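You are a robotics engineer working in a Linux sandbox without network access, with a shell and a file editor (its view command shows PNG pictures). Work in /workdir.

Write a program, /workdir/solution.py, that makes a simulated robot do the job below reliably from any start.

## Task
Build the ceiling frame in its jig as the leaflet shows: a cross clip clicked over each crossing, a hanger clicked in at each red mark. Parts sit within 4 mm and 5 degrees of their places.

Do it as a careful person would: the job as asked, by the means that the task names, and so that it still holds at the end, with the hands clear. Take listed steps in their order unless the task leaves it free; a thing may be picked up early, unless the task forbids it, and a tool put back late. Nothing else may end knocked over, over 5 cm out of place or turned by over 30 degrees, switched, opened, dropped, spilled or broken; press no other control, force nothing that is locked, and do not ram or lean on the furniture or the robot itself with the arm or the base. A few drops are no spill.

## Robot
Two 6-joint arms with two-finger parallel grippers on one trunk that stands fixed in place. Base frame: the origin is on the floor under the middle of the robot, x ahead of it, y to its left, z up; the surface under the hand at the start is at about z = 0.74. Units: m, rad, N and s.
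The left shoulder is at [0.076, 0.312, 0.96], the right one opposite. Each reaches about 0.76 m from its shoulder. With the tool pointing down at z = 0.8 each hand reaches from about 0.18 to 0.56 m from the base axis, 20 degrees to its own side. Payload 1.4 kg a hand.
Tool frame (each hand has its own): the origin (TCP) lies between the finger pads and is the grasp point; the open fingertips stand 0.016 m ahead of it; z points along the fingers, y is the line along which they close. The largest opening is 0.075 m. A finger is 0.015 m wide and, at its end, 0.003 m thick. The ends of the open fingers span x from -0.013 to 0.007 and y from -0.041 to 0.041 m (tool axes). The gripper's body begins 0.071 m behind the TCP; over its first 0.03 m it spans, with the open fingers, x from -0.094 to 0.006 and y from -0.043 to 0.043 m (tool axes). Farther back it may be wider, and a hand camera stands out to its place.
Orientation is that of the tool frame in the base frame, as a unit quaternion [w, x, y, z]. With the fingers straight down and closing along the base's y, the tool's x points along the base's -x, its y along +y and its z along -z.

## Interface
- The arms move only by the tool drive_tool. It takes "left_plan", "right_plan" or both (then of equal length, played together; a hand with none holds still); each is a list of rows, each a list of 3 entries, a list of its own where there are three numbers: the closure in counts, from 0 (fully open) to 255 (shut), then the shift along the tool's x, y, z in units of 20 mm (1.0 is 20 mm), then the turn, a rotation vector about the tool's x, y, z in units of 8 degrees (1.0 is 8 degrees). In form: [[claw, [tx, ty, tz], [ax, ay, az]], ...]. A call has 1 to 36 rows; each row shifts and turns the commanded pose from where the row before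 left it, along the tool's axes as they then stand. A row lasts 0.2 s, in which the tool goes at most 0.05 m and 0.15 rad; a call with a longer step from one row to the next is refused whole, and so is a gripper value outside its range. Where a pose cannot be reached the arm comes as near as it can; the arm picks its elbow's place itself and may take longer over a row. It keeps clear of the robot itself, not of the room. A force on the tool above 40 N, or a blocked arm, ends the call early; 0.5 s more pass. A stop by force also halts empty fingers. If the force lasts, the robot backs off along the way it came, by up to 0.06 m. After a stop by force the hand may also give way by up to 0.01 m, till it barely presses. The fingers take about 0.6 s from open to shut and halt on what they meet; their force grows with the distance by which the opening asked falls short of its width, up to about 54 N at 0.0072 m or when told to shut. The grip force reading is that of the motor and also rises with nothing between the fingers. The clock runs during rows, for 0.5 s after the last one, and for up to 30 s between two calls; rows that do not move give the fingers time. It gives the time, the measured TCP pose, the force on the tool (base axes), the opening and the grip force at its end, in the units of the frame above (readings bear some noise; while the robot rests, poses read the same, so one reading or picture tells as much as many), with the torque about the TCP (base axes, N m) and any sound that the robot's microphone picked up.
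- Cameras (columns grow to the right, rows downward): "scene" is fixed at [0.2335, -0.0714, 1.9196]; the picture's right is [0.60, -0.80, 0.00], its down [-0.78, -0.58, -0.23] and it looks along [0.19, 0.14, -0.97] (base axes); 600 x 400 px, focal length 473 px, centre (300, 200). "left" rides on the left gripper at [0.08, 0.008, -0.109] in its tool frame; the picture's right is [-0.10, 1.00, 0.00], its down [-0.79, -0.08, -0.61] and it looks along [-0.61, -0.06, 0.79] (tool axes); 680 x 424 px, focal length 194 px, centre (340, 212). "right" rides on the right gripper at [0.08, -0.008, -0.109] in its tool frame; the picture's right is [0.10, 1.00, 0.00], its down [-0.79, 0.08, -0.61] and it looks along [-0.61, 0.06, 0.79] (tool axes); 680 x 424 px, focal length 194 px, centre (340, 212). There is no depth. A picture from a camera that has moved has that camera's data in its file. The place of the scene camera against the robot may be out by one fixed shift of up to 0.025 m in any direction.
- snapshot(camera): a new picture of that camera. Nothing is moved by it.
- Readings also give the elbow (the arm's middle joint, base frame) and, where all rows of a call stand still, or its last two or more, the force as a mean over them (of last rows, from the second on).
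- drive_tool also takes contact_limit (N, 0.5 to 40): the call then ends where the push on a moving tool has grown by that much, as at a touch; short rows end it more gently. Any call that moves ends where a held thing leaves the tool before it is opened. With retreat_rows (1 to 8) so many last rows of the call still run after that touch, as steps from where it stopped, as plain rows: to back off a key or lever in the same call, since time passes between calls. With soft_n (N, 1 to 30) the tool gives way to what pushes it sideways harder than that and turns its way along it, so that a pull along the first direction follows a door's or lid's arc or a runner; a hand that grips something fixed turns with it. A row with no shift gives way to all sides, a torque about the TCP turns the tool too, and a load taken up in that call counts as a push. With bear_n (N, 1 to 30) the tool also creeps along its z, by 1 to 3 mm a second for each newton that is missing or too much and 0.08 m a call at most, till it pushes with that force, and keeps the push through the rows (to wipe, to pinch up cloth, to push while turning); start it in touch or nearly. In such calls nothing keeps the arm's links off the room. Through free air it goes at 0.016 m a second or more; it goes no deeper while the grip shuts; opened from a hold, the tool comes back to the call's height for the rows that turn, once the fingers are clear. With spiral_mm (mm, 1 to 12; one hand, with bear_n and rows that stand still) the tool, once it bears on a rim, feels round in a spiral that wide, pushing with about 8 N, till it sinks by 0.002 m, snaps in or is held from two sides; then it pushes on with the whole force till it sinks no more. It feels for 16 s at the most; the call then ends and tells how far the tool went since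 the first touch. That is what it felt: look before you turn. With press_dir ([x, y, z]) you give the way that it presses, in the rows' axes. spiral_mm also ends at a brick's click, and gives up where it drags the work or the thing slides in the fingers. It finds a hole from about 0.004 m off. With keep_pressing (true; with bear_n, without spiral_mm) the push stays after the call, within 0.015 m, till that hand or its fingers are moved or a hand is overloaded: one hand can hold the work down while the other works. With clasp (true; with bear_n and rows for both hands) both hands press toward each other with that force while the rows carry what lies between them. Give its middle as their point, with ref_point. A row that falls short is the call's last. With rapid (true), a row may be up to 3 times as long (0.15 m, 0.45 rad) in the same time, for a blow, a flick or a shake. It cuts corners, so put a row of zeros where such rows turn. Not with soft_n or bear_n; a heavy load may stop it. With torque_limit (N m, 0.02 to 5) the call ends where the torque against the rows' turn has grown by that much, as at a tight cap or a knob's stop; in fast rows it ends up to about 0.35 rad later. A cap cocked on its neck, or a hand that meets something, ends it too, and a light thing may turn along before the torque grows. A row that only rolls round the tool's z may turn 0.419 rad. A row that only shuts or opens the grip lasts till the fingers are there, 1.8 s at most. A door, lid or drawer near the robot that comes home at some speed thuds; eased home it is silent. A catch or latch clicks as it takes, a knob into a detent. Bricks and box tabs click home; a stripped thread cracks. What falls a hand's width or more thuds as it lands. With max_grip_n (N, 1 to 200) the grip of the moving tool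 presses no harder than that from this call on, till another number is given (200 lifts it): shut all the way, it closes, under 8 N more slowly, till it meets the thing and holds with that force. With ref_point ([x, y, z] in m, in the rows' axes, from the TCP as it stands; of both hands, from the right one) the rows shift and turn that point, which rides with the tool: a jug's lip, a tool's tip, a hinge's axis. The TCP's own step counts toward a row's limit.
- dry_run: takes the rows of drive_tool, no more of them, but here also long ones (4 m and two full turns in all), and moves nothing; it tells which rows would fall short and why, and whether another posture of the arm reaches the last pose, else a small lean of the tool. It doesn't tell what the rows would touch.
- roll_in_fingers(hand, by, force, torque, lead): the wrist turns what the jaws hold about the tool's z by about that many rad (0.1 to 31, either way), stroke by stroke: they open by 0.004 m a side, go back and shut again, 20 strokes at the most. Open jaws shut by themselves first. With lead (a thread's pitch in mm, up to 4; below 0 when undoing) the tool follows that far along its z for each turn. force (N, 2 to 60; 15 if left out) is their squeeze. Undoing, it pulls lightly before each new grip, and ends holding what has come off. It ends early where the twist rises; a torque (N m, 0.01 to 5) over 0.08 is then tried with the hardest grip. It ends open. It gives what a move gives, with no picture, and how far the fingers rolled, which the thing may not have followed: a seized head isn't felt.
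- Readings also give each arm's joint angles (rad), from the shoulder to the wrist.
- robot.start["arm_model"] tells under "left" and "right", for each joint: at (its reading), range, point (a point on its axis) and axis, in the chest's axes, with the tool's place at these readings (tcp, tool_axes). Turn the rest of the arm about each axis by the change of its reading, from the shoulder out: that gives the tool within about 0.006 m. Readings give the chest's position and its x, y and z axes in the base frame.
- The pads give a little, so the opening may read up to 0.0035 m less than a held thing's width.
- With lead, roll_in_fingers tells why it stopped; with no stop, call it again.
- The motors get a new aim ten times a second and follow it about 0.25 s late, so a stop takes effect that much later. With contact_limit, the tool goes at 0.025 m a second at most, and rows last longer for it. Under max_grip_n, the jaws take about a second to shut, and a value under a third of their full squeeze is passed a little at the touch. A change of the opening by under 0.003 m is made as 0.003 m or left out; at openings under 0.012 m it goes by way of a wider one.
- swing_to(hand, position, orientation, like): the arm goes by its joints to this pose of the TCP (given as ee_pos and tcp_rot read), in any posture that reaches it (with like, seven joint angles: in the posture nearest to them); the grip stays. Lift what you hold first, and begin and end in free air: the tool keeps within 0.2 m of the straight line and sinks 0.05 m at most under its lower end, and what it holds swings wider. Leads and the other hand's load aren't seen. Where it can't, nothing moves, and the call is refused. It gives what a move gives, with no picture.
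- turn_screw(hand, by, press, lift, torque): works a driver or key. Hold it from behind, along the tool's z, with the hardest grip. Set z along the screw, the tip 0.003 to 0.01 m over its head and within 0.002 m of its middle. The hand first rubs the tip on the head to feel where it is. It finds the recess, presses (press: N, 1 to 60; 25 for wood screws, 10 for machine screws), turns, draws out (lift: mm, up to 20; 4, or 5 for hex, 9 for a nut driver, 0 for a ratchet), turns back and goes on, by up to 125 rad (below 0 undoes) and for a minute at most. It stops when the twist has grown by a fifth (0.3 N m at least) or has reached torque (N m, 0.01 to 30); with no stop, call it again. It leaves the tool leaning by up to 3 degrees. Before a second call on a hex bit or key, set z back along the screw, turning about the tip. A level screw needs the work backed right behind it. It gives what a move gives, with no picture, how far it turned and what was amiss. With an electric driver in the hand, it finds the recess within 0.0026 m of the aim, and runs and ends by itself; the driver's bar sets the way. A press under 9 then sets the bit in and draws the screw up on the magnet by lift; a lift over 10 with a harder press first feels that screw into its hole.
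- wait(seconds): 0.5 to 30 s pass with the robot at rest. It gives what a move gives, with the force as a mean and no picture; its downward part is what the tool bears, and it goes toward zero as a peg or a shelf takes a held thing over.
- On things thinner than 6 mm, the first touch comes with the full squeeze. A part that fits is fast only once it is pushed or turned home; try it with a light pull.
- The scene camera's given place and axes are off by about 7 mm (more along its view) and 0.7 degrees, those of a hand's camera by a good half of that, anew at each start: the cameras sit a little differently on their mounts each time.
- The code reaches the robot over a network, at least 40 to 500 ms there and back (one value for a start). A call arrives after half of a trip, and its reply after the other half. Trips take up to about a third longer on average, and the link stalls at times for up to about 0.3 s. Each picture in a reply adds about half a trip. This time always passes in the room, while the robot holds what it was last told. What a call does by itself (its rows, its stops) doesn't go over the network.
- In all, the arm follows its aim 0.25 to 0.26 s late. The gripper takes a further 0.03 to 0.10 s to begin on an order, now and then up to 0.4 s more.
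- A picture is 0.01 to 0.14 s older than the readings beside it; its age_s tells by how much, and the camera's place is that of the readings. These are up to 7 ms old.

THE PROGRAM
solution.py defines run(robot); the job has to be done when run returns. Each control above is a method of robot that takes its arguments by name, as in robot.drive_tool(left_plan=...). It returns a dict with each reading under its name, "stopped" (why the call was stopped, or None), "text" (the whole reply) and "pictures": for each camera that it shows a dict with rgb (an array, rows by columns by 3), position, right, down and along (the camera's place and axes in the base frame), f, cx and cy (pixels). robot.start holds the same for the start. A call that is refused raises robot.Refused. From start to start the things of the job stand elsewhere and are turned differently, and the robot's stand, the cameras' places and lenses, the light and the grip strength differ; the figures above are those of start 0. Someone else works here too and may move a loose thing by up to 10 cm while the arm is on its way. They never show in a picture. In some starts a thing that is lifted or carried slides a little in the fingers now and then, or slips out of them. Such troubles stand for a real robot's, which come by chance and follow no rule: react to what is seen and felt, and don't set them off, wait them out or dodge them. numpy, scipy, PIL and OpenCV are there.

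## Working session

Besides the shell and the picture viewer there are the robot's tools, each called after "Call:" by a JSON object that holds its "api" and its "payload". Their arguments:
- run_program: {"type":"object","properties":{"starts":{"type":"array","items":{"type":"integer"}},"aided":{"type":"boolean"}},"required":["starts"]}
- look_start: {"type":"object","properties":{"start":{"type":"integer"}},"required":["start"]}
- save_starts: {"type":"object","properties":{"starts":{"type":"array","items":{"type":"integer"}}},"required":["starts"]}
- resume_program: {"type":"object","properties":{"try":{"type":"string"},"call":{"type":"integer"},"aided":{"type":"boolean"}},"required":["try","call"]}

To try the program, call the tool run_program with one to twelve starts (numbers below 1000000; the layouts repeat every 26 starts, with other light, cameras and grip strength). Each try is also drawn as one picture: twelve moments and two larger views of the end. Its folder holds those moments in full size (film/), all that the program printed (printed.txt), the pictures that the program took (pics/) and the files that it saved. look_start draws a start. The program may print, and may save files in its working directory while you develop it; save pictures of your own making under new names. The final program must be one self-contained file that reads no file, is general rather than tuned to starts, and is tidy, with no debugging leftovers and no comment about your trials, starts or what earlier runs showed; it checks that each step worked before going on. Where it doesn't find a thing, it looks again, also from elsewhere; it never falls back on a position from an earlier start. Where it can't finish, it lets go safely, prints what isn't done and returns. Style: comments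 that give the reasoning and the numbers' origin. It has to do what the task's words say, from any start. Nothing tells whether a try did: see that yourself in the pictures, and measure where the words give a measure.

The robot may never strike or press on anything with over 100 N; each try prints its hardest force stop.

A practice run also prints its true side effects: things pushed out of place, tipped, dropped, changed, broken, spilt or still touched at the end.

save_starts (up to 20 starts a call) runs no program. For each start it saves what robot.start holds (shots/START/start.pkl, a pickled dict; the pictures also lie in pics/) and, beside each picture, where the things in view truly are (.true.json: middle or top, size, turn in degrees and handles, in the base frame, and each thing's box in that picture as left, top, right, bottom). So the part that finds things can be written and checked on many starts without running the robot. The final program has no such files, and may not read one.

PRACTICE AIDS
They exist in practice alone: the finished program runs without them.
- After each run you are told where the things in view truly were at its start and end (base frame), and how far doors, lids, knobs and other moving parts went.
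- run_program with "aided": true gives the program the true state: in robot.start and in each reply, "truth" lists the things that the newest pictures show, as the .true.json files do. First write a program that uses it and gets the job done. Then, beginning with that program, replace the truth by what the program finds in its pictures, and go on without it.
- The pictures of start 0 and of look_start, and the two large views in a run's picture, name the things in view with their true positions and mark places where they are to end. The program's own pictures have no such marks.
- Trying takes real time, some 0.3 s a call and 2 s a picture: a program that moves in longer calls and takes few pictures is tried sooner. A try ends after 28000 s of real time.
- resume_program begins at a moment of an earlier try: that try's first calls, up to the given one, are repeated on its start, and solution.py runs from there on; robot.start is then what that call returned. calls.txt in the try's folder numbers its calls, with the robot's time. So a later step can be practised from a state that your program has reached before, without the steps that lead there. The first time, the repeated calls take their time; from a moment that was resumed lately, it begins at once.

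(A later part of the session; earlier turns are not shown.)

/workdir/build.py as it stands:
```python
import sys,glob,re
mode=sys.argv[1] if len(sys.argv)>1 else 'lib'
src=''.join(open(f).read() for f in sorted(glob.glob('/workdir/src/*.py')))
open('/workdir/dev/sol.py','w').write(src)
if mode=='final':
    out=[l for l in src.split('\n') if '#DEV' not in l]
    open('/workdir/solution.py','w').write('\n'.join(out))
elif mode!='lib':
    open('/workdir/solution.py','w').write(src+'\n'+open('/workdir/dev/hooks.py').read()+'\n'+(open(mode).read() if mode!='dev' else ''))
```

```bash
cd /workdir && sed -n 300,570p src/h_job.py; cat dev/hooks.py; cat dev/lg.sh
```

```text
        if self.sight_part(self.observe(), part, 3, 3) is False:
            raise Lost(part)

    def rake(self, part):
        """Draws a part nearer under the shut fingertips."""
        plan = plan_rake(self.arms, part, self.bodies(part))
        if plan is None:
            raise Trouble(f"a {part.kind.shape.name} is out of reach")
        arm, tool, pull = plan
        log("rake", part.kind.shape.name, arm.hand, part.middle, lean(tool) / DEG, pull)  #DEV
        self.use(arm)
        arm.set_opening(0.075)
        self.travel(backed(raised(tool, 25 * MM), 30 * MM), run_up=True)
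        before = part.middle
        self.check_around(part)
        tool = pose(part.middle - before) @ tool
        arm.set_opening(0)
        arm.settle(raised(tool, 12 * MM), 2 * MM)
        shares = np.r_[0, 0, np.linspace(0, 1, math.ceil(norm(pull) / 0.006)), 1]
        aims = arm.bearing(pose(np.outer(shares, pull)) @ tool, FINGERTIP, -2.5 * UP + pull / norm(pull))
        arm.play(np.r_[arm.paced(aims[:1], 0.006), aims])
        arm.line(backed(raised(pose(pull) @ tool, 40 * MM), 10 * MM), 0.012)
        part.pose = pose(pull) @ part.pose
        self.find_again(part)

    # -- fitting --

    def seat_now(self, pic, seat):
        """A clip's or hanger's seat as the channels under it lie: they have some play in the jig."""
        shift = np.zeros(3)
        for part in self.parts if self.held.kind.snaps else ():
            if part.seat is not None and not part.kind.snaps and abs((inv(part.seat) @ seat)[1, 3]) < 0.02:
                if self.sight_part(pic, part, 1, 0.4) is False or max(misfit(*part.body, part.seat)) > 5 * MM:
                    part.pose = part.seat
                moved = (part.pose @ inv(part.seat) @ seat - seat)[:3, 3] * (1, 1, 0)
                across = part.seat[:3, 1]
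                shift += across * (moved @ across) if self.held.kind is CLIPS else moved
        return pose(np.clip(shift, -3 * MM, 3 * MM)) @ seat

    def line_up(self, seat, height):
        """Brings the held part over its seat by sight. Gives the seat as it was last seen."""
        arm, part = self.arm, self.held
        for k in range(4):
            pic = self.observe()
            if not self.sight_held(pic, *((1.5, 2) if k else (5, 5))) and k:
                raise Trouble(f"the held {part.kind.shape.name} can't be made out")
            now = self.seat_now(pic, seat)
            side, high = misfit(*part.body, raised(now, height))
            log(f"  aim {np.round(gap(part.pose, raised(now, height)) / np.repeat([MM, DEG], 3), 1)} worst {side / MM:.1f} {high / MM:.1f} seat {np.round(gap(now, seat)[:2] / MM, 1)}")  #DEV
            q = arm.backward((now @ self.grasp)[None])
            if not within_limits(q, 0.2).all() or hand_room(arm, q, arm.opening, self.bodies(part))[0] < -2 * MM:
                raise Trouble(f"a {part.kind.shape.name} has slid in the fingers")
            if side < 2 * MM and high < 4 * MM or k == 3:
                return now
            arm.settle(raised(now, height) @ self.grasp, 1.5 * MM)

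    def pass_rim(self, seat, rim, corner):
        """Works the part past a place where it has less play than the hand's aim is good for.

        It comes down off-centre with one edge dipped, so that this edge is sure to be inside,
        and is pushed over until the edge meets the wall and the rest drops in. Twisting to and
        fro breaks the friction meanwhile, and finds the one degree in which it fits."""
        size = (self.held.kind.shape.hi - self.held.kind.shape.lo)[:2]
        lead = np.array([(1, 1), (-1, -1), (1, -1), (-1, 1)][corner % 4]) * (rim.reach > 0)
        tilt = (lead * rim.dip / size)[::-1] * (-1, 1)
        over, depth, tilted, twisted, down, pushed = SWEEP.T
        moves = np.c_[np.outer(over, lead * rim.reach), np.maximum(rim.height - depth * MM, 0),
                      np.outer(tilted, tilt), twisted * rim.twist]
        self.work(seat, moves, np.outer(down, -UP) + np.outer(pushed * rim.push, seat[:3, :2] @ lead))
        status(self, seat, f"rim {rim.height / MM:.0f}")  #DEV
        return (self.arm.tool @ inv(self.grasp) - seat)[2, 3] < rim.height - 2.5 * MM

    def push_home(self, seat):
        """Presses the part down, and if it snaps in, harder and harder until that is heard."""
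        snaps = self.held.kind.snaps
        for force in (10, 15, 20, 25, 30, 34) if snaps else ():
            if not self.link.snapped:
                self.press(seat, force)
                status(self, seat, f"F {force}")  #DEV
        self.press(seat, 0.5)
        return self.link.snapped or not snaps

    def work_in(self, seat, attempt):
        """From over its seat, takes the part past its rims and home. Resting on the last rim, it
        would be twisted out of the fingers by the push, so it is first seen to be down."""
        *upper, last = self.held.kind.rims
        if not all(self.pass_rim(seat, rim, attempt) for rim in upper):
            return False
        for corner in range(attempt, attempt + 2):
            self.pass_rim(seat, last, corner)
            self.press(seat, 3)
            status(self, seat, "light")  #DEV
            self.sight_held(self.observe(), 1.5, 3)
            side, high = misfit(*self.held.body, seat)
            log("   seen", np.round(gap(self.held.pose, seat) / np.repeat([MM, DEG], 3), 1), round(side / MM, 1), round(high / MM, 1))  #DEV
            if (self.link.snapped or side < 5 * MM and high < 7 * MM) and self.push_home(seat):
                return True
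            if side > 8 * MM or high > last.height + 5 * MM:
                return False
        return False

    def withdraw(self, seat, height):
        """Lifts the part out again with a wiggle: wedged, it would lift the channel from its slots."""
        heights = np.arange((self.arm.tool @ inv(self.grasp) - seat)[2, 3], height, 2 * MM)
        if len(heights) > 1:
            wiggle = np.outer(np.sin(np.arange(len(heights)) * math.pi / 2), (0.7 * MM, 0, 0, 0, 0, 1.5 * DEG))
            self.work(seat, wiggle + np.outer(heights, np.eye(6)[2]), np.zeros((len(heights), 3)))
        self.arm.line(raised(seat, height) @ self.grasp, run_up=True)

    def insert(self, seat):
        kind = self.held.kind
        height = kind.rims[0].height + 8 * MM
        self.travel(raised(seat @ self.grasp, height + 4 * MM), run_up=True)
        for attempt in range(4):
            now = self.line_up(seat, height)
            mark(self, "aimed")  #DEV
            if self.work_in(now, attempt):
                return self.leave_in(seat)
            self.withdraw(now, height)
        self.doubt_frame = True
        raise Trouble(f"a {kind.shape.name} does not go in")

    def leave_in(self, seat):
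        """Lets go of the part in its seat. A snap proves that it is home; a channel is looked at."""
        part = self.held
        part.seat, part.level = seat, True
        self.release()
        part.pose = seat
        if not part.kind.snaps:
            if self.sight_part(self.observe(), part, 2, 1) is False:
                raise Lost(part)
            log("   inspect", np.round(np.array(misfit(*part.body, seat)) / MM, 1))  #DEV
            if max(misfit(*part.body, seat)) > 5 * MM:
                part.seat, part.level = None, False

    # -- the whole job --

    def open_steps(self):
        """The leaflet's steps that are not finished: the kind and the empty seats of each."""
        filled = [part.seat[:3, 3] for part in self.parts if part.seat is not None]
        steps = [(kind, [S for S in self.jig @ np.array(seats) if all(norm(S[:3, 3] - p) > MM for p in filled)])
                 for kind, seats in STEPS]
        return [step for step in steps if step[1]]

    def fetch(self, kind, seats):
        """Picks up the part of this kind that is easiest to get into one of the seats, or, if no
        grasp reaches any, draws one nearer."""
        loose = [part for part in self.parts if part.kind is kind and part.seat is None]
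        if not loose:
            return self.survey()
        # What lies on the jig goes first, as it may be in the way of the others.
        on_jig = [part for part in loose if (np.abs(carry(inv(self.jig), part.middle[None])) < JIG.hi)[0, :2].all()]
        plan = Plan(self.arms, self.jig, kind, seats, self.bodies())
        choice = on_jig and plan.choose(on_jig, self.bodies) or plan.choose(loose, self.bodies)
        if choice is None:
            part = min(loose, key=lambda p: p.tried.min() + min(norm(p.middle - a.foot) for a in self.arms))
            part.tried += 0.1
            return self.rake(part)
        part, side, grip = choice
        part.tried[side] += 0.6 * np.exp(-kind.unlike(kind.grasps[grip]) ** 2)
        self.use(self.arms[side])
        log("picking", kind.shape.name, self.arm.hand, part.middle.round(3).tolist(), f"lean {lean(part.pose @ kind.grasps[grip]) / DEG:.0f}", (carry(kind.grasps[grip], PAD[None])[0] / MM).round(), round(kind.widths[grip] / MM))  #DEV
        self.pick(part, grip)
        log("picked", self.arm.opening, np.round(gap(self.grasp, kind.grasps[grip]) / np.repeat([MM, DEG], 3), 1))  #DEV

    def deliver(self, may_seat):
        """Takes the held part to a seat, or to a place from which it is nearer to one."""
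        kind, steps = self.held.kind, self.open_steps()
        seats = next(seats for other, seats in steps if other is kind)
        plan = Plan(self.arms, self.jig, kind, seats, self.bodies(self.held))
        found = plan.destination(self.arm, self.grasp, self.grip, may_seat and steps[0][0] is kind)
        if found is None:
            raise Trouble(f"no place for the held {kind.shape.name}")
        place, final = found
        log("to", "seat" if final else "stopover", ((inv(self.jig) @ place)[:3, 3] / MM).round(), f"up {place[2, 2]:.1f} lean {lean(place @ self.grasp) / DEG:.0f}")  #DEV
        return self.insert(place) if final else self.put_down(place)

    def recover(self, trouble):
        """Gets the hand clear after a trouble, and looks for what is lost."""
        arm, part, lost = self.arm, self.held, getattr(trouble, "part", None)
        if part is not None:
            arm.set_opening(0)    # if the part is gone, this gives the fingers time to show it
            T = arm.tool @ inv(self.grasp)
            if self.link.snapped:
                self.leave_in(min(self.open_steps()[0][1], key=lambda seat: norm((T - seat)[:3, 3])))
            elif arm.opening < EMPTY:
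                part.pose, self.held, lost = T, None, part
        if arm.tool[2, 3] < TABLE + 0.12:
            arm.line(raised(arm.tool, 40 * MM))
        if lost is not None:
            self.find_again(lost)

    def inspect(self):
        """Looks at the frame from three sides. A channel that is out of its slots counts as loose
        again, unless a clip holds it, and a part that is gone is searched for."""
        self.doubt_frame = False
        pictures = self.look_at(self.jig[:3, 3] + 0.07 * UP, 3)
        seated = [part for part in self.parts if part.seat is not None]
        clips = np.array([part.seat[:3, 3] for part in seated if part.kind is CLIPS]).reshape(-1, 3)
        for part in seated:
            match = verify(pictures, part.kind.shape, part.seat, self.bodies(part), tipping=True)
            log("   final", part.kind.shape.name, round(match.score, 2), np.round(np.array(misfit(part.kind.shape, match.pose, part.seat)) / MM, 1))  #DEV
            if not part.kind.snaps and (np.abs(carry(inv(part.seat), clips)[:, 1]) < 0.01).any():
                continue
            if 0 < match.score < GONE:
                self.find_again(part)
            elif not part.kind.snaps and match.score > THERE and max(misfit(part.kind.shape, match.pose, part.seat)) > 5 * MM:
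                part.seat, part.level, part.pose = None, False, match.pose

    def step(self, idle, troubled):
        """Does the next thing; idle steps have passed since a part last went in. True when all is done."""
        if self.held is not None:
            self.deliver(may_seat=not troubled)
        elif self.doubt_frame:
            self.inspect()
        # Parts that are not known of may be in the way, and may be why nothing goes forward.
        elif self.surveys < 3 and len(self.parts) < sum(STOCK.values()) or idle > 6 * (self.surveys + 1):
            self.survey()
        elif self.open_steps():
            self.fetch(*self.open_steps()[0])
        else:
            self.inspect()
            return not self.open_steps()
        return False

    def build(self):
        """Goes on step by step until the frame is built, or until there is no more hope of it."""
        trouble, idle, most = None, 0, 0
        while idle < 40 and self.surveys < 8:
            last, trouble = trouble, None
            try:
                if last is not None:
                    self.recover(last)
                if self.step(idle, last is not None):
                    return
                mark(self, "stepped")  #DEV
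            except (Trouble, ValueError) as caught:   # ValueError: a fit or a plan had nothing to go on
                log(__import__("traceback").format_exc()) if isinstance(caught, ValueError) else 0  #DEV
                print("Trouble:", caught)
                trouble = caught
            seated = sum(part.seat is not None for part in self.parts)
            idle, most = (0, seated) if seated > most else (idle + 1, most)

    def finish(self):
        """Sets down what the hand may still hold, takes it clear, and tells how things stand."""
        for _ in range(4):
            try:
                if self.held is not None:
                    self.deliver(may_seat=False)
                self.park()
                break
            except (Trouble, ValueError) as caught:
                print("Trouble:", caught)
        if self.jig is None:
            return print("Not done: the jig was not found.")
        for kind, seats in self.open_steps():
            print(f"Not done: {len(seats)} x {kind.shape.name} missing in the frame.")
        if not self.open_steps():
            print("The frame is built.")


def run(robot):
    job = Job(robot)
    job.build()
    job.finish()
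# ================= development hooks =================
import os as _os, sys as _sys, pickle as _pk, time as _time, json as _json, traceback as _tb, resource as _res
np.set_printoptions(precision=2,suppress=True,linewidth=170)
_START=int(_os.getcwd().split('start')[-1].split('_')[0].split('-')[0]) if 'start' in _os.getcwd() else -1
_KINDS={'s':SHORTS,'l':LONGS,'c':CLIPS,'h':HANGERS}
_LOG=open('dev.txt','w'); _print=print
def log(*a): _print(*a,file=_LOG,flush=True)
def print(*a,**k): log('>>> [%d]'%(SPY.n if SPY else 0),*a); _print(*a,flush=True)
class Spy:
    def __init__(s,robot,n0=0):
        s.r=robot; s.start=robot.start; s.n=n0; s.f=open('log.pkl','wb'); s.t0=_time.time(); s.last=robot.start; s.wait_=0; s.truth=None
    def rec(s,*a): _pk.dump(a,s.f); s.f.flush()
    def __getattr__(s,name):
        fn=getattr(s.r,name)
        if name=='Refused': return fn
        def call(**kw):
            t=_time.time(); o=fn(**kw); s.n+=1; s.wait_+=_time.time()-t
            if name!='snapshot': s.last=o
            s.truth=o.get('truth') or s.truth
            s.rec('call',s.n,name,kw,{k:v for k,v in o.items() if k!='pictures'})
            if name!='snapshot':
                extra=[l for l in o.get('text','').split('\n') if not l.startswith(('t:','left_','right_','chest','left joints','right joints','truth','stops so far'))]
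                if extra: log('   [%d]'%s.n,' | '.join(extra)[:250])
            return o
        return call
SPY=None
_look=Arm.look
def _look2(self):
    pic=_look(self); pic.id=SPY.n
    SPY.rec('pic',pic.id,self.hand,cv2.imencode('.png',pic.rgb)[1],pic.tool,pic.mount,pic.opening,self.read_joints); del pic.rgb; return pic
Arm.look=_look2
_locate=locate
def locate(pic,shape,expected,doubt,others=(),*a,**k):
    m=_locate(pic,shape,expected,doubt,others,*a,**k); who=_sys._getframe(1).f_code.co_name
    if SPY and hasattr(pic,'id') and who not in('find_jig','verify','<listcomp>'):
        SPY.rec('fit',pic.id,shape.name,pic.tool,expected,doubt,[(s.name,T) for s,T in others],m.pose,m.score,m.seen,m.odd,who)
        e=gap(m.pose,expected)
        if m.seen: log('      #%d %s %s sc %.2f seen %.2f odd %.1f'%(pic.id,who,shape.name,m.score,m.seen,m.odd),np.round(e[:3]*1000,1),np.round(e[3:]/DEG,1))
    return m
def mark(job,tag):
    st=dict(n=SPY.n,surveys=job.surveys,jig=job.jig,leaflet=job.leaflet,parts=[dict(p.__dict__,kind=p.kind.shape.name[0]) for p in job.parts],grasp=job.grasp,grip=job.grip,arm=job.arms.index(job.arm),
            held=job.parts.index(job.held) if job.held else None,arms=[{k:v for k,v in a.__dict__.items() if k!='link'} for a in job.arms])
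    _pk.dump(st,open('ck%d.pkl'%SPY.n,'wb'))
    log('== call %d t %.0f real %.0f (calls %.0f cpu %.0f, %d MB): %s, seated %d/%d'%(SPY.n,SPY.last['t'],_time.time()-SPY.t0,SPY.wait_,_time.process_time(),_res.getrusage(0).ru_maxrss/1024,tag,sum(p.seat is not None for p in job.parts),len(job.parts)))
    if tag in('surveyed','found again') and SPY.truth:
        try: log('   truth err',[(p.kind.shape.name[0],round(1000*min(norm(np.array(t['centre'])-p.middle) for t in SPY.truth))) for p in job.parts])
        except Exception: pass
def restore(job,path):
    st=_pk.load(open(path,'rb')); job.jig,job.leaflet,job.grasp,job.grip=st['jig'],st['leaflet'],st['grasp'],st['grip']; job.parts=[]; job.surveys=st['surveys']; job.arm=job.arms[st['arm']]
    for d in st['parts']:
        p=Part(_KINDS[d['kind']],d['pose']); p.__dict__.update(d,kind=p.kind); job.parts.append(p)
    job.held=None if st['held'] is None else job.parts[st['held']]
    for a,d in zip(job.arms,st['arms']): a.__dict__.update(d)
    SPY.n=st['n']
_Job=Job; CK=[None]
def Job(robot):
    global SPY
    SPY=Spy(robot); job=_Job(SPY)
    if CK[0]: restore(job,'/workdir/runs/'+CK[0])
    return job
def status(job,seat,tag):
    a=job.arm; T=a.tool@inv(job.grasp); e=gap(T,seat); F=np.array(a.reading('force')); M=np.array(a.reading('torque'))+np.cross(a.tool[:3,3]-T[:3,3],[0,0,F[2]])
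    log('  ',tag,'[%d]'%SPY.n,np.round(e[:3]*1000,1),np.round(e[3:]/DEG,1),'F',F,'M',np.round(M,2),a.opening); return e
_run=run
def run(robot):
    try: _run(robot)
    except BaseException: log(_tb.format_exc()); raise
_drive=Link.drive
def _drive2(self,arguments):
    if SPY and (SPY.n>CAP[0] or _time.time()-SPY.t0>CAP[1]): raise SystemExit('dev cap')
    return _drive(self,arguments)
Link.drive=_drive2; CAP=[1100,3600]
#!/bin/bash
# lg.sh RUN from to [pattern to drop]  : compact log between call numbers
awk -v a=$2 -v b=$3 '{ if (match($0,/(#|call |\[)[0-9]+[] ]/)) { s=substr($0,RSTART,RLENGTH); gsub(/[^0-9]/,"",s); if ($0 ~ /^ *#|^==|^>>>|rim|light|^   F |^   \[/) n=s+0 } if (n>=a && n<=b) print }' /workdir/runs/$1/dev.txt | grep -v "^   [a-z]* \?[a-z]* 0\.[0-9][0-9] 0\.[0-9][0-9] " | grep -v "${4:-observe jig}" | sed -e 's/  */ /g' -e 's/\[ /[/g' -e 's/ \]/]/g' -e 's/real .*MB)//' -e 's/channel//' -e 's/sight_//' | cut -c1-170
```

```bash
cd /workdir && python build.py dev && cp -r src dev/src_ctx7
```

```text
(no output)
```

Call:
{"api": "run_program", "payload": {"starts": [0,4,8,9,11,12,13,14,16,17], "aided": true}}

```text
start 0: the program ran to its end; ended at 1521 s after 733 calls; force stops 0; side effects: none; picture: runs/017_start0/film.png
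truly, at the start (base frame, m): short ceiling channel middle [0.415, 0.362, 0.749], turned 2.0 degrees; short ceiling channel middle [0.547, 0.457, 0.749], turned 4.0 degrees; short ceiling channel middle [0.397, 0.575, 0.749], turned -23.0 degrees; long ceiling channel middle [0.453, -0.115, 0.749], turned 172.0 degrees; long ceiling channel middle [0.443, -0.219, 0.749], turned -5.0 degrees; gold cross clip middle [0.613, 0.366, 0.755], turned -84.0 degrees; gold cross clip middle [0.641, 0.269, 0.755], turned -32.0 degrees; gold cross clip middle [0.64, 0.163, 0.755], turned 19.0 degrees; gold cross clip middle [0.63, 0.09, 0.755], turned 16.0 degrees; gold cross clip middle [0.636, -0.009, 0.755], turned 3.0 degrees; gold cross clip middle [0.734, -0.083, 0.755], turned -179.0 degrees; ceiling hanger middle [0.358, -0.317, 0.753], turned -167.0 degrees; ceiling hanger middle [0.409, -0.419, 0.753], turned -138.0 degrees; ceiling hanger middle [0.469, -0.387, 0.753], turned 80.0 degrees; ceiling hanger middle [0.722, -0.264, 0.753], turned 28.0 degrees
truly, at the end (base frame, m): short ceiling channel middle [0.435, 0.251, 0.761], turned 0.0 degrees; short ceiling channel middle [0.436, 0.001, 0.761], turned 0.0 degrees; short ceiling channel middle [0.435, 0.126, 0.761], turned 0.0 degrees; long ceiling channel middle [0.375, 0.125, 0.779], turned -90.0 degrees; long ceiling channel middle [0.495, 0.126, 0.779], turned 90.0 degrees; gold cross clip middle [0.376, 0.001, 0.775], turned 179.0 degrees; gold cross clip middle [0.375, 0.126, 0.775], turned 180.0 degrees; gold cross clip middle [0.375, 0.251, 0.775], turned 0.0 degrees; gold cross clip middle [0.495, 0.251, 0.775], turned 0.0 degrees; gold cross clip middle [0.496, 0.001, 0.775], turned 1.0 degrees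; gold cross clip middle [0.495, 0.126, 0.775], turned 0.0 degrees; ceiling hanger middle [0.376, 0.062, 0.825], turned 90.0 degrees; ceiling hanger middle [0.495, 0.063, 0.825], turned -90.0 degrees; ceiling hanger middle [0.495, 0.188, 0.825], turned 91.0 degrees; ceiling hanger middle [0.375, 0.187, 0.825], turned 90.0 degrees
Trouble: stopped in row 20 (left hand): the held thing left the tool; the commanded pose is now the measured one
Trouble: stopped in row 29 (left hand): the held thing left the tool; the commanded pose is now the measured one
Trouble: the hand does not get to its place
Trouble: a hanger has slid in the fingers
Trouble: a hanger is not where it was
Trouble: the hand does not get to its place
The frame is built.

start 4: the program ran to its end; ended at 1181 s after 632 calls; force stops 0; side effects: none; picture: runs/017_start4/film.png
truly, at the start (base frame, m): short ceiling channel middle [0.398, 0.277, 0.749], turned -3.0 degrees; short ceiling channel middle [0.381, 0.35, 0.749], turned -1.0 degrees; short ceiling channel middle [0.415, 0.494, 0.749], turned 145.0 degrees; long ceiling channel middle [0.435, -0.226, 0.749], turned 0.0 degrees; long ceiling channel middle [0.43, -0.298, 0.749], turned 3.0 degrees; gold cross clip middle [0.647, 0.289, 0.755], turned 172.0 degrees; gold cross clip middle [0.579, 0.287, 0.755], turned 91.0 degrees; gold cross clip middle [0.604, 0.084, 0.755], turned -11.0 degrees; gold cross clip middle [0.605, -0.007, 0.755], turned -12.0 degrees; gold cross clip middle [0.561, -0.105, 0.755], turned 57.0 degrees; gold cross clip middle [0.585, -0.175, 0.755], turned 5.0 degrees; ceiling hanger middle [0.292, -0.482, 0.753], turned 164.0 degrees; ceiling hanger middle [0.333, -0.381, 0.753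], turned -2.0 degrees; ceiling hanger middle [0.455, -0.499, 0.753], turned 29.0 degrees; ceiling hanger middle [0.46, -0.396, 0.753], turned -30.0 degrees
truly, at the end (base frame, m): short ceiling channel middle [0.385, -0.099, 0.761], turned 0.0 degrees; short ceiling channel middle [0.385, 0.151, 0.761], turned 0.0 degrees; short ceiling channel middle [0.385, 0.024, 0.761], turned -180.0 degrees; long ceiling channel middle [0.445, 0.026, 0.779], turned 90.0 degrees; long ceiling channel middle [0.325, 0.026, 0.779], turned 90.0 degrees; gold cross clip middle [0.445, 0.151, 0.775], turned 0.0 degrees; gold cross clip middle [0.325, 0.024, 0.775], turned 179.0 degrees; gold cross clip middle [0.325, 0.151, 0.775], turned -1.0 degrees; gold cross clip middle [0.445, 0.024, 0.775], turned -1.0 degrees; gold cross clip middle [0.325, -0.099, 0.775], turned -180.0 degrees; gold cross clip middle [0.445, -0.1, 0.775], turned 0.0 degrees; ceiling hanger middle [0.325, -0.037, 0.825], turned -90.0 degrees; ceiling hanger middle [0.445, -0.037, 0.825], turned -90.0 degrees; ceiling hanger middle [0.325, 0.088, 0.825], turned 91.0 degrees; ceiling hanger middle [0.445, 0.088, 0.825], turned 89.0 degrees
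Trouble: a clip has slid in the fingers
Trouble: no free way for the hand
The frame is built.

start 8: the program ran to its end; ended at 1412 s after 756 calls; force stops 0; side effects: none; picture: runs/017_start8/film.png
truly, at the start (base frame, m): short ceiling channel middle [0.396, 0.387, 0.749], turned 0.0 degrees; short ceiling channel middle [0.409, 0.481, 0.749], turned -6.0 degrees; short ceiling channel middle [0.491, 0.586, 0.749], turned -177.0 degrees; long ceiling channel middle [0.448, -0.108, 0.749], turned -2.0 degrees; long ceiling channel middle [0.538, -0.211, 0.749], turned -2.0 degrees; gold cross clip middle [0.62, 0.412, 0.755], turned 135.0 degrees; gold cross clip middle [0.647, 0.298, 0.755], turned 52.0 degrees; gold cross clip middle [0.679, 0.22, 0.755], turned 160.0 degrees; gold cross clip middle [0.666, 0.132, 0.755], turned 112.0 degrees; gold cross clip middle [0.649, 0.041, 0.755], turned -66.0 degrees; gold cross clip middle [0.665, -0.073, 0.755], turned 134.0 degrees; ceiling hanger middle [0.348, -0.369, 0.753], turned -8.0 degrees; ceiling hanger middle [0.498, -0.31, 0.792], turned -115.0 degrees; ceiling hanger middle [0.439, -0.33, 0.753], turned 89.0 degrees; ceiling hanger middle [0.563, -0.361, 0.753], turned -95.0 degrees
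truly, at the end (base frame, m): short ceiling channel middle [0.435, 0.25, 0.761], turned 0.0 degrees; short ceiling channel middle [0.435, 0.125, 0.761], turned 0.0 degrees; short ceiling channel middle [0.434, 0.0, 0.761], turned -180.0 degrees; long ceiling channel middle [0.495, 0.126, 0.779], turned -90.0 degrees; long ceiling channel middle [0.375, 0.125, 0.779], turned 90.0 degrees; gold cross clip middle [0.374, -0.001, 0.775], turned 179.0 degrees; gold cross clip middle [0.494, 0.0, 0.775], turned -179.0 degrees; gold cross clip middle [0.375, 0.125, 0.775], turned 180.0 degrees; gold cross clip middle [0.375, 0.25, 0.775], turned 0.0 degrees; gold cross clip middle [0.495, 0.25, 0.775], turned 0.0 degrees; gold cross clip middle [0.495, 0.125, 0.775], turned -180.0 degrees; ceiling hanger middle [0.375, 0.063, 0.825], turned -90.0 degrees; ceiling hanger middle [0.495, 0.188, 0.825], turned -90.0 degrees; ceiling hanger middle [0.495, 0.063, 0.825], turned -90.0 degrees; ceiling hanger middle [0.375, 0.188, 0.825], turned 90.0 degrees
Trouble: a clip is not where it was
Trouble: stopped in row 6 (left hand): the held thing left the tool; the commanded pose is now the measured one
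Trouble: a clip is not where it was
Trouble: a clip is not where it was
Trouble: a clip is not where it was
Trouble: a clip is not where it was
Trouble: a clip is not where it was
The frame is built.

start 9: the program ran to its end; ended at 1228 s after 619 calls; force stops 0; side effects: none; picture: runs/017_start9/film.png
truly, at the start (base frame, m): short ceiling channel middle [0.298, 0.335, 0.749], turned -1.0 degrees; short ceiling channel middle [0.299, 0.404, 0.749], turned 1.0 degrees; short ceiling channel middle [0.365, 0.527, 0.749], turned -11.0 degrees; long ceiling channel middle [0.373, -0.187, 0.749], turned 0.0 degrees; long ceiling channel middle [0.356, -0.255, 0.749], turned 0.0 degrees; gold cross clip middle [0.638, 0.326, 0.755], turned -119.0 degrees; gold cross clip middle [0.528, 0.306, 0.755], turned -169.0 degrees; gold cross clip middle [0.532, 0.142, 0.755], turned 24.0 degrees; gold cross clip middle [0.545, 0.074, 0.755], turned -179.0 degrees; gold cross clip middle [0.545, 0.007, 0.755], turned -125.0 degrees; gold cross clip middle [0.572, -0.099, 0.755], turned 13.0 degrees; ceiling hanger middle [0.283, -0.461, 0.753], turned -16.0 degrees; ceiling hanger middle [0.301, -0.363, 0.753], turned -104.0 degrees; ceiling hanger middle [0.393, -0.362, 0.753], turned -151.0 degrees; ceiling hanger middle [0.534, -0.36, 0.753], turned -52.0 degrees; leaflet middle [0.72, 0.047, 0.873], turned -90.0 degrees
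truly, at the end (base frame, m): short ceiling channel middle [0.335, 0.201, 0.761], turned 0.0 degrees; short ceiling channel middle [0.334, -0.049, 0.761], turned 0.0 degrees; short ceiling channel middle [0.334, 0.076, 0.761], turned 0.0 degrees; long ceiling channel middle [0.275, 0.075, 0.779], turned 90.0 degrees; long ceiling channel middle [0.394, 0.075, 0.779], turned 90.0 degrees; gold cross clip middle [0.394, 0.076, 0.775], turned 179.0 degrees; gold cross clip middle [0.274, -0.049, 0.775], turned 180.0 degrees; gold cross clip middle [0.274, 0.076, 0.775], turned 0.0 degrees; gold cross clip middle [0.275, 0.201, 0.775], turned 179.0 degrees; gold cross clip middle [0.394, -0.049, 0.775], turned 179.0 degrees; gold cross clip middle [0.395, 0.201, 0.775], turned 0.0 degrees; ceiling hanger middle [0.394, 0.138, 0.825], turned -90.0 degrees; ceiling hanger middle [0.275, 0.012, 0.825], turned -90.0 degrees; ceiling hanger middle [0.394, 0.013, 0.825], turned -90.0 degrees; ceiling hanger middle [0.275, 0.137, 0.825], turned -90.0 degrees
Trouble: a hanger is not where it was
Trouble: no room for the planned grip
Trouble: a hanger is not where it was
The frame is built.

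start 11: the program ran to its end; ended at 2039 s after 968 calls; force stops 15, the hardest at 54 N; side effects: none; picture: runs/017_start11/film.png
truly, at the start (base frame, m): short ceiling channel middle [0.452, 0.259, 0.749], turned 1.0 degrees; short ceiling channel middle [0.52, 0.346, 0.749], turned 3.0 degrees; short ceiling channel middle [0.508, 0.491, 0.749], turned -24.0 degrees; long ceiling channel middle [0.465, -0.225, 0.749], turned -1.0 degrees; long ceiling channel middle [0.449, -0.299, 0.749], turned 0.0 degrees; gold cross clip middle [0.687, 0.293, 0.755], turned 135.0 degrees; gold cross clip middle [0.645, 0.203, 0.755], turned -44.0 degrees; gold cross clip middle [0.674, 0.013, 0.755], turned -81.0 degrees; gold cross clip middle [0.625, 0.09, 0.755], turned -98.0 degrees; gold cross clip middle [0.669, -0.107, 0.755], turned 169.0 degrees; gold cross clip middle [0.631, -0.175, 0.755], turned -3.0 degrees; ceiling hanger middle [0.335, -0.38, 0.753], turned -17.0 degrees; ceiling hanger middle [0.401, -0.443, 0.753], turned 154.0 degrees; ceiling hanger middle [0.498, -0.434, 0.753], turned -119.0 degrees; ceiling hanger middle [0.644, -0.417, 0.753], turned 36.0 degrees
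truly, at the end (base frame, m): short ceiling channel middle [0.435, -0.1, 0.761], turned 0.0 degrees; short ceiling channel middle [0.435, 0.15, 0.761], turned 0.0 degrees; short ceiling channel middle [0.435, 0.024, 0.761], turned 0.0 degrees; long ceiling channel middle [0.495, 0.025, 0.779], turned 90.0 degrees; long ceiling channel middle [0.375, 0.025, 0.779], turned 90.0 degrees; gold cross clip middle [0.495, 0.15, 0.775], turned 0.0 degrees; gold cross clip middle [0.375, 0.15, 0.775], turned 180.0 degrees; gold cross clip middle [0.495, 0.024, 0.775], turned 180.0 degrees; gold cross clip middle [0.375, -0.099, 0.775], turned 179.0 degrees; gold cross clip middle [0.495, -0.1, 0.775], turned 0.0 degrees; gold cross clip middle [0.375, 0.024, 0.775], turned -180.0 degrees; ceiling hanger middle [0.375, -0.037, 0.825], turned 90.0 degrees; ceiling hanger middle [0.495, -0.038, 0.825], turned -90.0 degrees; ceiling hanger middle [0.495, 0.087, 0.825], turned 91.0 degrees; ceiling hanger middle [0.375, 0.088, 0.825], turned -90.0 degrees
eadings are from after the stop); the commanded pose is now the measured one
Trouble: stopped in row 7 (left hand): the force on the tool passed its limit at 40 N (the readings are from after the stop); the commanded pose is now the measured one
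Trouble: stopped in row 1 (left hand): the force on the tool passed its limit at 40 N (the readings are from after the stop); the commanded pose is now the measured one
Trouble: stopped in row 5 (left hand): the force on the tool passed its limit at 40 N (the readings are from after the stop); the commanded pose is now the measured one
Trouble: stopped in row 6 (left hand): the force on the tool passed its limit at 40 N (the readings are from after the stop); the commanded pose is now the measured one
Trouble: stopped in row 6 (left hand): the force on the tool passed its limit at 40 N (the readings are from after the stop); the commanded pose is now the measured one
Trouble: stopped in row 6 (left hand): the force on the tool passed its limit at 40 N (the readings are from after the stop); the commanded pose is now the measured one
Trouble: stopped in row 5 (left hand): the force on the tool passed its limit at 40 N (the readings are from after the stop); the commanded pose is now the measured one
Trouble: stopped in row 4 (left hand): the force on the tool passed its limit at 40 N (the readings are from after the stop); the commanded pose is now the measured one
Trouble: the hand does not get to its place
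Trouble: the hand does not get to its place
Trouble: stopped in row 11 (left hand): the force on the tool passed its limit at 40 N (the readings are from after the stop); the commanded pose is now the measured one
Trouble: stopped in row 2 (left hand): the force on the tool passed its limit at 40 N (the readings are from after the stop); the commanded pose is now the measured one
Trouble: stopped in row 1 (left hand): the force on the tool passed its limit at 40 N (the readings are from after the stop); the commanded pose is now the measured one
Trouble: stopped in row 11 (left hand): the force on the tool passed its limit at 40 N (the readings are from after the stop); the commanded pose is now the measured one
Trouble: stopped in row 1 (left hand): the arm was blocked; the commanded pose is now the measured one
Trouble: stopped in row 5 (left hand): the arm was blocked; the commanded pose is now the measured one
Trouble: the arm can't go there
Trouble: the fingers did not close on a hanger
The frame is built.

start 12: the program ran to its end; ended at 1311 s after 666 calls; force stops 0; side effects: none; picture: runs/017_start12/film.png
truly, at the start (base frame, m): short ceiling channel middle [0.38, 0.275, 0.749], turned 1.0 degrees; short ceiling channel middle [0.565, 0.452, 0.749], turned -131.0 degrees; short ceiling channel middle [0.334, 0.47, 0.749], turned 106.0 degrees; long ceiling channel middle [0.436, -0.224, 0.749], turned 0.0 degrees; long ceiling channel middle [0.435, -0.291, 0.749], turned 1.0 degrees; gold cross clip middle [0.609, 0.28, 0.755], turned 52.0 degrees; gold cross clip middle [0.578, 0.146, 0.755], turned 7.0 degrees; gold cross clip middle [0.56, 0.08, 0.755], turned -137.0 degrees; gold cross clip middle [0.595, -0.02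, 0.755], turned 108.0 degrees; gold cross clip middle [0.595, -0.103, 0.755], turned 25.0 degrees; gold cross clip middle [0.621, -0.172, 0.755], turned -1.0 degrees; ceiling hanger middle [0.259, -0.4, 0.753], turned -113.0 degrees; ceiling hanger middle [0.398, -0.491, 0.753], turned -99.0 degrees; ceiling hanger middle [0.443, -0.405, 0.753], turned -83.0 degrees; ceiling hanger middle [0.548, -0.429, 0.753], turned -92.0 degrees
truly, at the end (base frame, m): short ceiling channel middle [0.386, 0.024, 0.761], turned 0.0 degrees; short ceiling channel middle [0.386, -0.1, 0.761], turned 180.0 degrees; short ceiling channel middle [0.386, 0.15, 0.761], turned 0.0 degrees; long ceiling channel middle [0.446, 0.026, 0.779], turned 90.0 degrees; long ceiling channel middle [0.326, 0.025, 0.779], turned 90.0 degrees; gold cross clip middle [0.326, 0.15, 0.775], turned -1.0 degrees; gold cross clip middle [0.326, 0.024, 0.775], turned 179.0 degrees; gold cross clip middle [0.326, -0.1, 0.775], turned 179.0 degrees; gold cross clip middle [0.446, -0.1, 0.775], turned -180.0 degrees; gold cross clip middle [0.446, 0.15, 0.775], turned 179.0 degrees; gold cross clip middle [0.446, 0.024, 0.775], turned 0.0 degrees; ceiling hanger middle [0.326, 0.087, 0.825], turned 90.0 degrees; ceiling hanger middle [0.446, -0.037, 0.825], turned 90.0 degrees; ceiling hanger middle [0.446, 0.088, 0.825], turned 91.0 degrees; ceiling hanger middle [0.326, -0.038, 0.825], turned 90.0 degrees
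Trouble: a hanger is not where it was
Trouble: the hand does not get to its place
Trouble: the fingers did not close on a hanger
The frame is built.

start 13: the program ran to its end; ended at 1211 s after 570 calls; force stops 0; side effects: none; picture: runs/017_start13/film.png
truly, at the start (base frame, m): short ceiling channel middle [0.392, 0.231, 0.749], turned -6.0 degrees; short ceiling channel middle [0.346, 0.347, 0.749], turned 7.0 degrees; short ceiling channel middle [0.491, 0.495, 0.749], turned -168.0 degrees; long ceiling channel middle [0.419, -0.288, 0.749], turned 0.0 degrees; long ceiling channel middle [0.42, -0.371, 0.749], turned 3.0 degrees; gold cross clip middle [0.636, 0.29, 0.755], turned -141.0 degrees; gold cross clip middle [0.567, 0.192, 0.755], turned -51.0 degrees; gold cross clip middle [0.579, 0.024, 0.755], turned -141.0 degrees; gold cross clip middle [0.573, -0.046, 0.755], turned 12.0 degrees; gold cross clip middle [0.602, -0.128, 0.755], turned 24.0 degrees; gold cross clip middle [0.6, -0.206, 0.755], turned -10.0 degrees; ceiling hanger middle [0.287, -0.461, 0.753], turned -167.0 degrees; ceiling hanger middle [0.405, -0.442, 0.792], turned -90.0 degrees; ceiling hanger middle [0.385, -0.569, 0.753], turned -176.0 degrees; ceiling hanger middle [0.678, -0.389, 0.753], turned 99.0 degrees
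truly, at the end (base frame, m): short ceiling channel middle [0.385, 0.101, 0.761], turned 0.0 degrees; short ceiling channel middle [0.385, -0.149, 0.761], turned 0.0 degrees; short ceiling channel middle [0.385, -0.024, 0.761], turned -180.0 degrees; long ceiling channel middle [0.445, -0.025, 0.779], turned 90.0 degrees; long ceiling channel middle [0.325, -0.025, 0.779], turned 90.0 degrees; gold cross clip middle [0.445, -0.024, 0.775], turned 179.0 degrees; gold cross clip middle [0.325, -0.024, 0.775], turned 180.0 degrees; gold cross clip middle [0.325, 0.101, 0.775], turned 180.0 degrees; gold cross clip middle [0.445, 0.101, 0.775], turned 0.0 degrees; gold cross clip middle [0.445, -0.149, 0.775], turned 0.0 degrees; gold cross clip middle [0.325, -0.149, 0.775], turned 0.0 degrees; ceiling hanger middle [0.325, 0.037, 0.825], turned -90.0 degrees; ceiling hanger middle [0.445, -0.087, 0.825], turned 90.0 degrees; ceiling hanger middle [0.445, 0.038, 0.825], turned -90.0 degrees; ceiling hanger middle [0.324, -0.088, 0.825], turned -90.0 degrees
Trouble: stopped in row 1 (left hand): the held thing left the tool; the commanded pose is now the measured one
Trouble: stopped in row 6 (left hand): the held thing left the tool; the commanded pose is now the measured one
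Trouble: a clip is not where it was
The frame is built.

start 14: the program ran to its end; ended at 1130 s after 604 calls; force stops 0; side effects: none; picture: runs/017_start14/film.png
truly, at the start (base frame, m): short ceiling channel middle [0.388, 0.273, 0.749], turned 0.0 degrees; short ceiling channel middle [0.557, 0.367, 0.749], turned 4.0 degrees; short ceiling channel middle [0.437, 0.488, 0.749], turned 7.0 degrees; long ceiling channel middle [0.41, -0.212, 0.749], turned -2.0 degrees; long ceiling channel middle [0.391, -0.291, 0.749], turned 3.0 degrees; gold cross clip middle [0.563, 0.274, 0.755], turned 76.0 degrees; gold cross clip middle [0.601, 0.149, 0.755], turned -21.0 degrees; gold cross clip middle [0.576, 0.081, 0.755], turned 1.0 degrees; gold cross clip middle [0.611, -0.011, 0.755], turned -60.0 degrees; gold cross clip middle [0.596, -0.129, 0.755], turned -73.0 degrees; gold cross clip middle [0.665, -0.224, 0.755], turned 25.0 degrees; ceiling hanger middle [0.319, -0.493, 0.753], turned -90.0 degrees; ceiling hanger middle [0.277, -0.366, 0.753], turned 167.0 degrees; ceiling hanger middle [0.57, -0.432, 0.753], turned -37.0 degrees; ceiling hanger middle [0.409, -0.521, 0.753], turned 39.0 degrees
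truly, at the end (base frame, m): short ceiling channel middle [0.386, -0.1, 0.761], turned 0.0 degrees; short ceiling channel middle [0.386, 0.026, 0.761], turned 0.0 degrees; short ceiling channel middle [0.386, 0.15, 0.761], turned 0.0 degrees; long ceiling channel middle [0.445, 0.025, 0.779], turned 90.0 degrees; long ceiling channel middle [0.326, 0.026, 0.779], turned 90.0 degrees; gold cross clip middle [0.326, -0.1, 0.775], turned 0.0 degrees; gold cross clip middle [0.446, 0.15, 0.775], turned 0.0 degrees; gold cross clip middle [0.326, 0.15, 0.775], turned -180.0 degrees; gold cross clip middle [0.446, -0.099, 0.775], turned 0.0 degrees; gold cross clip middle [0.326, 0.026, 0.775], turned 0.0 degrees; gold cross clip middle [0.446, 0.026, 0.775], turned -179.0 degrees; ceiling hanger middle [0.445, 0.088, 0.825], turned 91.0 degrees; ceiling hanger middle [0.326, -0.037, 0.825], turned 90.0 degrees; ceiling hanger middle [0.326, 0.088, 0.825], turned 90.0 degrees; ceiling hanger middle [0.445, -0.037, 0.825], turned -90.0 degrees
Trouble: the held clip can't be made out
Trouble: the hand does not get to its place
The frame is built.

start 16: the program ran to its end; ended at 1199 s after 594 calls; force stops 0; side effects: none; picture: runs/017_start16/film.png
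truly, at the start (base frame, m): short ceiling channel middle [0.453, 0.367, 0.749], turned 4.0 degrees; short ceiling channel middle [0.488, 0.488, 0.749], turned -5.0 degrees; short ceiling channel middle [0.475, 0.578, 0.749], turned -7.0 degrees; long ceiling channel middle [0.465, -0.134, 0.749], turned -1.0 degrees; long ceiling channel middle [0.555, -0.272, 0.749], turned 178.0 degrees; gold cross clip middle [0.649, 0.381, 0.755], turned -94.0 degrees; gold cross clip middle [0.639, 0.255, 0.755], turned -6.0 degrees; gold cross clip middle [0.67, 0.181, 0.755], turned 61.0 degrees; gold cross clip middle [0.674, 0.085, 0.755], turned -29.0 degrees; gold cross clip middle [0.633, 0.007, 0.755], turned -96.0 degrees; gold cross clip middle [0.64, -0.062, 0.755], turned -17.0 degrees; ceiling hanger middle [0.296, -0.256, 0.753], turned -1.0 degrees; ceiling hanger middle [0.332, -0.371, 0.753], turned -140.0 degrees; ceiling hanger middle [0.445, -0.386, 0.753], turned 73.0 degrees; ceiling hanger middle [0.635, -0.405, 0.753], turned 141.0 degrees
truly, at the end (base frame, m): short ceiling channel middle [0.435, 0.001, 0.761], turned 0.0 degrees; short ceiling channel middle [0.435, 0.125, 0.761], turned 0.0 degrees; short ceiling channel middle [0.435, 0.251, 0.761], turned 0.0 degrees; long ceiling channel middle [0.495, 0.125, 0.779], turned -90.0 degrees; long ceiling channel middle [0.375, 0.124, 0.779], turned -90.0 degrees; gold cross clip middle [0.375, 0.001, 0.775], turned 179.0 degrees; gold cross clip middle [0.375, 0.125, 0.775], turned -180.0 degrees; gold cross clip middle [0.375, 0.251, 0.775], turned 0.0 degrees; gold cross clip middle [0.495, 0.251, 0.775], turned -180.0 degrees; gold cross clip middle [0.495, 0.001, 0.775], turned 1.0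 degrees; gold cross clip middle [0.495, 0.125, 0.775], turned 0.0 degrees; ceiling hanger middle [0.375, 0.187, 0.825], turned -89.0 degrees; ceiling hanger middle [0.495, 0.063, 0.825], turned -89.0 degrees; ceiling hanger middle [0.375, 0.062, 0.825], turned 91.0 degrees; ceiling hanger middle [0.495, 0.188, 0.825], turned -90.0 degrees
Trouble: stopped in row 2 (left hand): the arm was blocked (hand on something outside); the commanded pose is now the measured one
The frame is built.

start 17: the program ran to its end; ended at 1172 s after 578 calls; force stops 0; side effects: none; picture: runs/017_start17/film.png
truly, at the start (base frame, m): short ceiling channel middle [0.432, 0.424, 0.749], turned 5.0 degrees; short ceiling channel middle [0.461, 0.526, 0.749], turned -1.0 degrees; short ceiling channel middle [0.435, 0.674, 0.749], turned -135.0 degrees; long ceiling channel middle [0.404, -0.077, 0.749], turned 4.0 degrees; long ceiling channel middle [0.415, -0.157, 0.749], turned 1.0 degrees; gold cross clip middle [0.64, 0.437, 0.755], turned 166.0 degrees; gold cross clip middle [0.591, 0.325, 0.755], turned -162.0 degrees; gold cross clip middle [0.572, 0.231, 0.755], turned 102.0 degrees; gold cross clip middle [0.599, 0.156, 0.755], turned -30.0 degrees; gold cross clip middle [0.629, 0.071, 0.755], turned 94.0 degrees; gold cross clip middle [0.641, -0.074, 0.755], turned 78.0 degrees; ceiling hanger middle [0.263, -0.286, 0.753], turned 113.0 degrees; ceiling hanger middle [0.387, -0.353, 0.753], turned -173.0 degrees; ceiling hanger middle [0.386, -0.26, 0.753], turned -136.0 degrees; ceiling hanger middle [0.519, -0.261, 0.753], turned -16.0 degrees
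truly, at the end (base frame, m): short ceiling channel middle [0.385, 0.176, 0.761], turned 0.0 degrees; short ceiling channel middle [0.385, 0.301, 0.761], turned 0.0 degrees; short ceiling channel middle [0.384, 0.051, 0.761], turned -180.0 degrees; long ceiling channel middle [0.324, 0.176, 0.779], turned -90.0 degrees; long ceiling channel middle [0.445, 0.176, 0.779], turned -90.0 degrees; gold cross clip middle [0.445, 0.176, 0.775], turned 0.0 degrees; gold cross clip middle [0.325, 0.176, 0.775], turned 0.0 degrees; gold cross clip middle [0.324, 0.051, 0.775], turned -1.0 degrees; gold cross clip middle [0.325, 0.301, 0.775], turned -180.0 degrees; gold cross clip middle [0.444, 0.051, 0.775], turned -1.0 degrees; gold cross clip middle [0.445, 0.301, 0.775], turned 180.0 degrees; ceiling hanger middle [0.324, 0.113, 0.825], turned -90.0 degrees; ceiling hanger middle [0.445, 0.238, 0.825], turned -91.0 degrees; ceiling hanger middle [0.445, 0.113, 0.825], turned -90.0 degrees; ceiling hanger middle [0.324, 0.238, 0.825], turned -90.0 degrees
Trouble: a clip is not where it was
The frame is built.
```

```bash
cd /workdir && for r in 0 4 8 9 11 12 13 14 16 17; do echo "--- $r"; grep -n ">>>" runs/017_start$r/dev.txt | cut -c1-130; tail -1 runs/017_start$r/dev.txt >/dev/null; grep "^== call" runs/017_start$r/dev.txt | tail -1; done
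```

```text
--- 0
307:>>> [245] Trouble: stopped in row 20 (left hand): the held thing left the tool; the commanded pose is now the measured one
428:>>> [350] Trouble: stopped in row 29 (left hand): the held thing left the tool; the commanded pose is now the measured one
572:>>> [474] Trouble: the hand does not get to its place
636:>>> [523] Trouble: a hanger has slid in the fingers
684:>>> [563] Trouble: a hanger is not where it was
799:>>> [671] Trouble: the hand does not get to its place
875:>>> [733] The frame is built.
== call 725 t 1498 real 2624 (calls 2352 cpu 186, 297 MB): stepped, seated 15/15
--- 4
245:>>> [181] Trouble: a clip has slid in the fingers
738:>>> [592] Trouble: no free way for the hand
800:>>> [632] The frame is built.
== call 624 t 1162 real 2162 (calls 1897 cpu 175, 282 MB): stepped, seated 15/15
--- 8
322:>>> [218] Trouble: a clip is not where it was
366:>>> [238] Trouble: stopped in row 6 (left hand): the held thing left the tool; the commanded pose is now the measured one
399:>>> [250] Trouble: a clip is not where it was
431:>>> [261] Trouble: a clip is not where it was
463:>>> [272] Trouble: a clip is not where it was
496:>>> [284] Trouble: a clip is not where it was
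717:>>> [421] Trouble: a clip is not where it was
1164:>>> [756] The frame is built.
== call 748 t 1392 real 2488 (calls 2126 cpu 251, 331 MB): stepped, seated 15/15
--- 9
127:>>> [91] Trouble: a hanger is not where it was
601:>>> [404] Trouble: no room for the planned grip
634:>>> [429] Trouble: a hanger is not where it was
879:>>> [619] The frame is built.
== call 611 t 1208 real 2200 (calls 1895 cpu 205, 346 MB): stepped, seated 15/15
--- 11
268:>>> [191] Trouble: no room for the planned grip
521:>>> [388] Trouble: stopped in row 7 (left hand): the force on the tool passed its limit at 54 N (the readings are from after t
523:>>> [390] Trouble: stopped in row 4 (left hand): the force on the tool passed its limit at 40 N (the readings are from after t
600:>>> [434] Trouble: stopped in row 16 (left hand): the force on the tool passed its limit at 40 N (the readings are from after 
671:>>> [478] Trouble: stopped in row 7 (left hand): the force on the tool passed its limit at 40 N (the readings are from after t
673:>>> [479] Trouble: stopped in row 1 (left hand): the force on the tool passed its limit at 40 N (the readings are from after t
675:>>> [481] Trouble: stopped in row 5 (left hand): the force on the tool passed its limit at 40 N (the readings are from after t
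677:>>> [483] Trouble: stopped in row 6 (left hand): the force on the tool passed its limit at 40 N (the readings are from after t
679:>>> [485] Trouble: stopped in row 6 (left hand): the force on the tool passed its limit at 40 N (the readings are from after t
681:>>> [487] Trouble: stopped in row 6 (left hand): the force on the tool passed its limit at 40 N (the readings are from after t
683:>>> [489] Trouble: stopped in row 5 (left hand): the force on the tool passed its limit at 40 N (the readings are from after t
685:>>> [491] Trouble: stopped in row 4 (left hand): the force on the tool passed its limit at 40 N (the readings are from after t
689:>>> [496] Trouble: the hand does not get to its place
693:>>> [501] Trouble: the hand does not get to its place
801:>>> [658] Trouble: stopped in row 11 (left hand): the force on the tool passed its limit at 40 N (the readings are from after 
804:>>> [661] Trouble: stopped in row 2 (left hand): the force on the tool passed its limit at 40 N (the readings are from after t
807:>>> [664] Trouble: stopped in row 1 (left hand): the force on the tool passed its limit at 40 N (the readings are from after t
896:>>> [765] Trouble: stopped in row 11 (left hand): the force on the tool passed its limit at 40 N (the readings are from after 
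898:>>> [767] Trouble: stopped in row 1 (left hand): the arm was blocked; the commanded pose is now the measured one
900:>>> [768] Trouble: stopped in row 5 (left hand): the arm was blocked; the commanded pose is now the measured one
916:>>> [790] Trouble: the arm can't go there
1080:>>> [919] Trouble: the fingers did not close on a hanger
1146:>>> [968] The frame is built.
== call 960 t 2018 real 3349 (calls 3022 cpu 219, 300 MB): stepped, seated 15/15
--- 12
389:>>> [275] Trouble: a hanger is not where it was
582:>>> [427] Trouble: the hand does not get to its place
801:>>> [616] Trouble: the fingers did not close on a hanger
869:>>> [666] The frame is built.
== call 658 t 1291 real 2288 (calls 1995 cpu 204, 333 MB): stepped, seated 15/15
--- 13
78:>>> [80] Trouble: stopped in row 1 (left hand): the held thing left the tool; the commanded pose is now the measured one
132:>>> [126] Trouble: stopped in row 6 (left hand): the held thing left the tool; the commanded pose is now the measured one
269:>>> [226] Trouble: a clip is not where it was
737:>>> [570] The frame is built.
== call 562 t 1190 real 2077 (calls 1825 cpu 148, 292 MB): stepped, seated 15/15
--- 14
426:>>> [298] Trouble: the held clip can't be made out
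493:>>> [348] Trouble: the hand does not get to its place
801:>>> [604] The frame is built.
== call 596 t 1110 real 2060 (calls 1786 cpu 162, 286 MB): stepped, seated 15/15
--- 16
498:>>> [377] Trouble: stopped in row 2 (left hand): the arm was blocked (hand on something outside); the commanded pose is now th
772:>>> [594] The frame is built.
== call 586 t 1178 real 2197 (calls 1960 cpu 142, 282 MB): stepped, seated 15/15
--- 17
473:>>> [357] Trouble: a clip is not where it was
745:>>> [578] The frame is built.
== call 570 t 1151 real 2127 (calls 1880 cpu 152, 297 MB): stepped, seated 15/15
```

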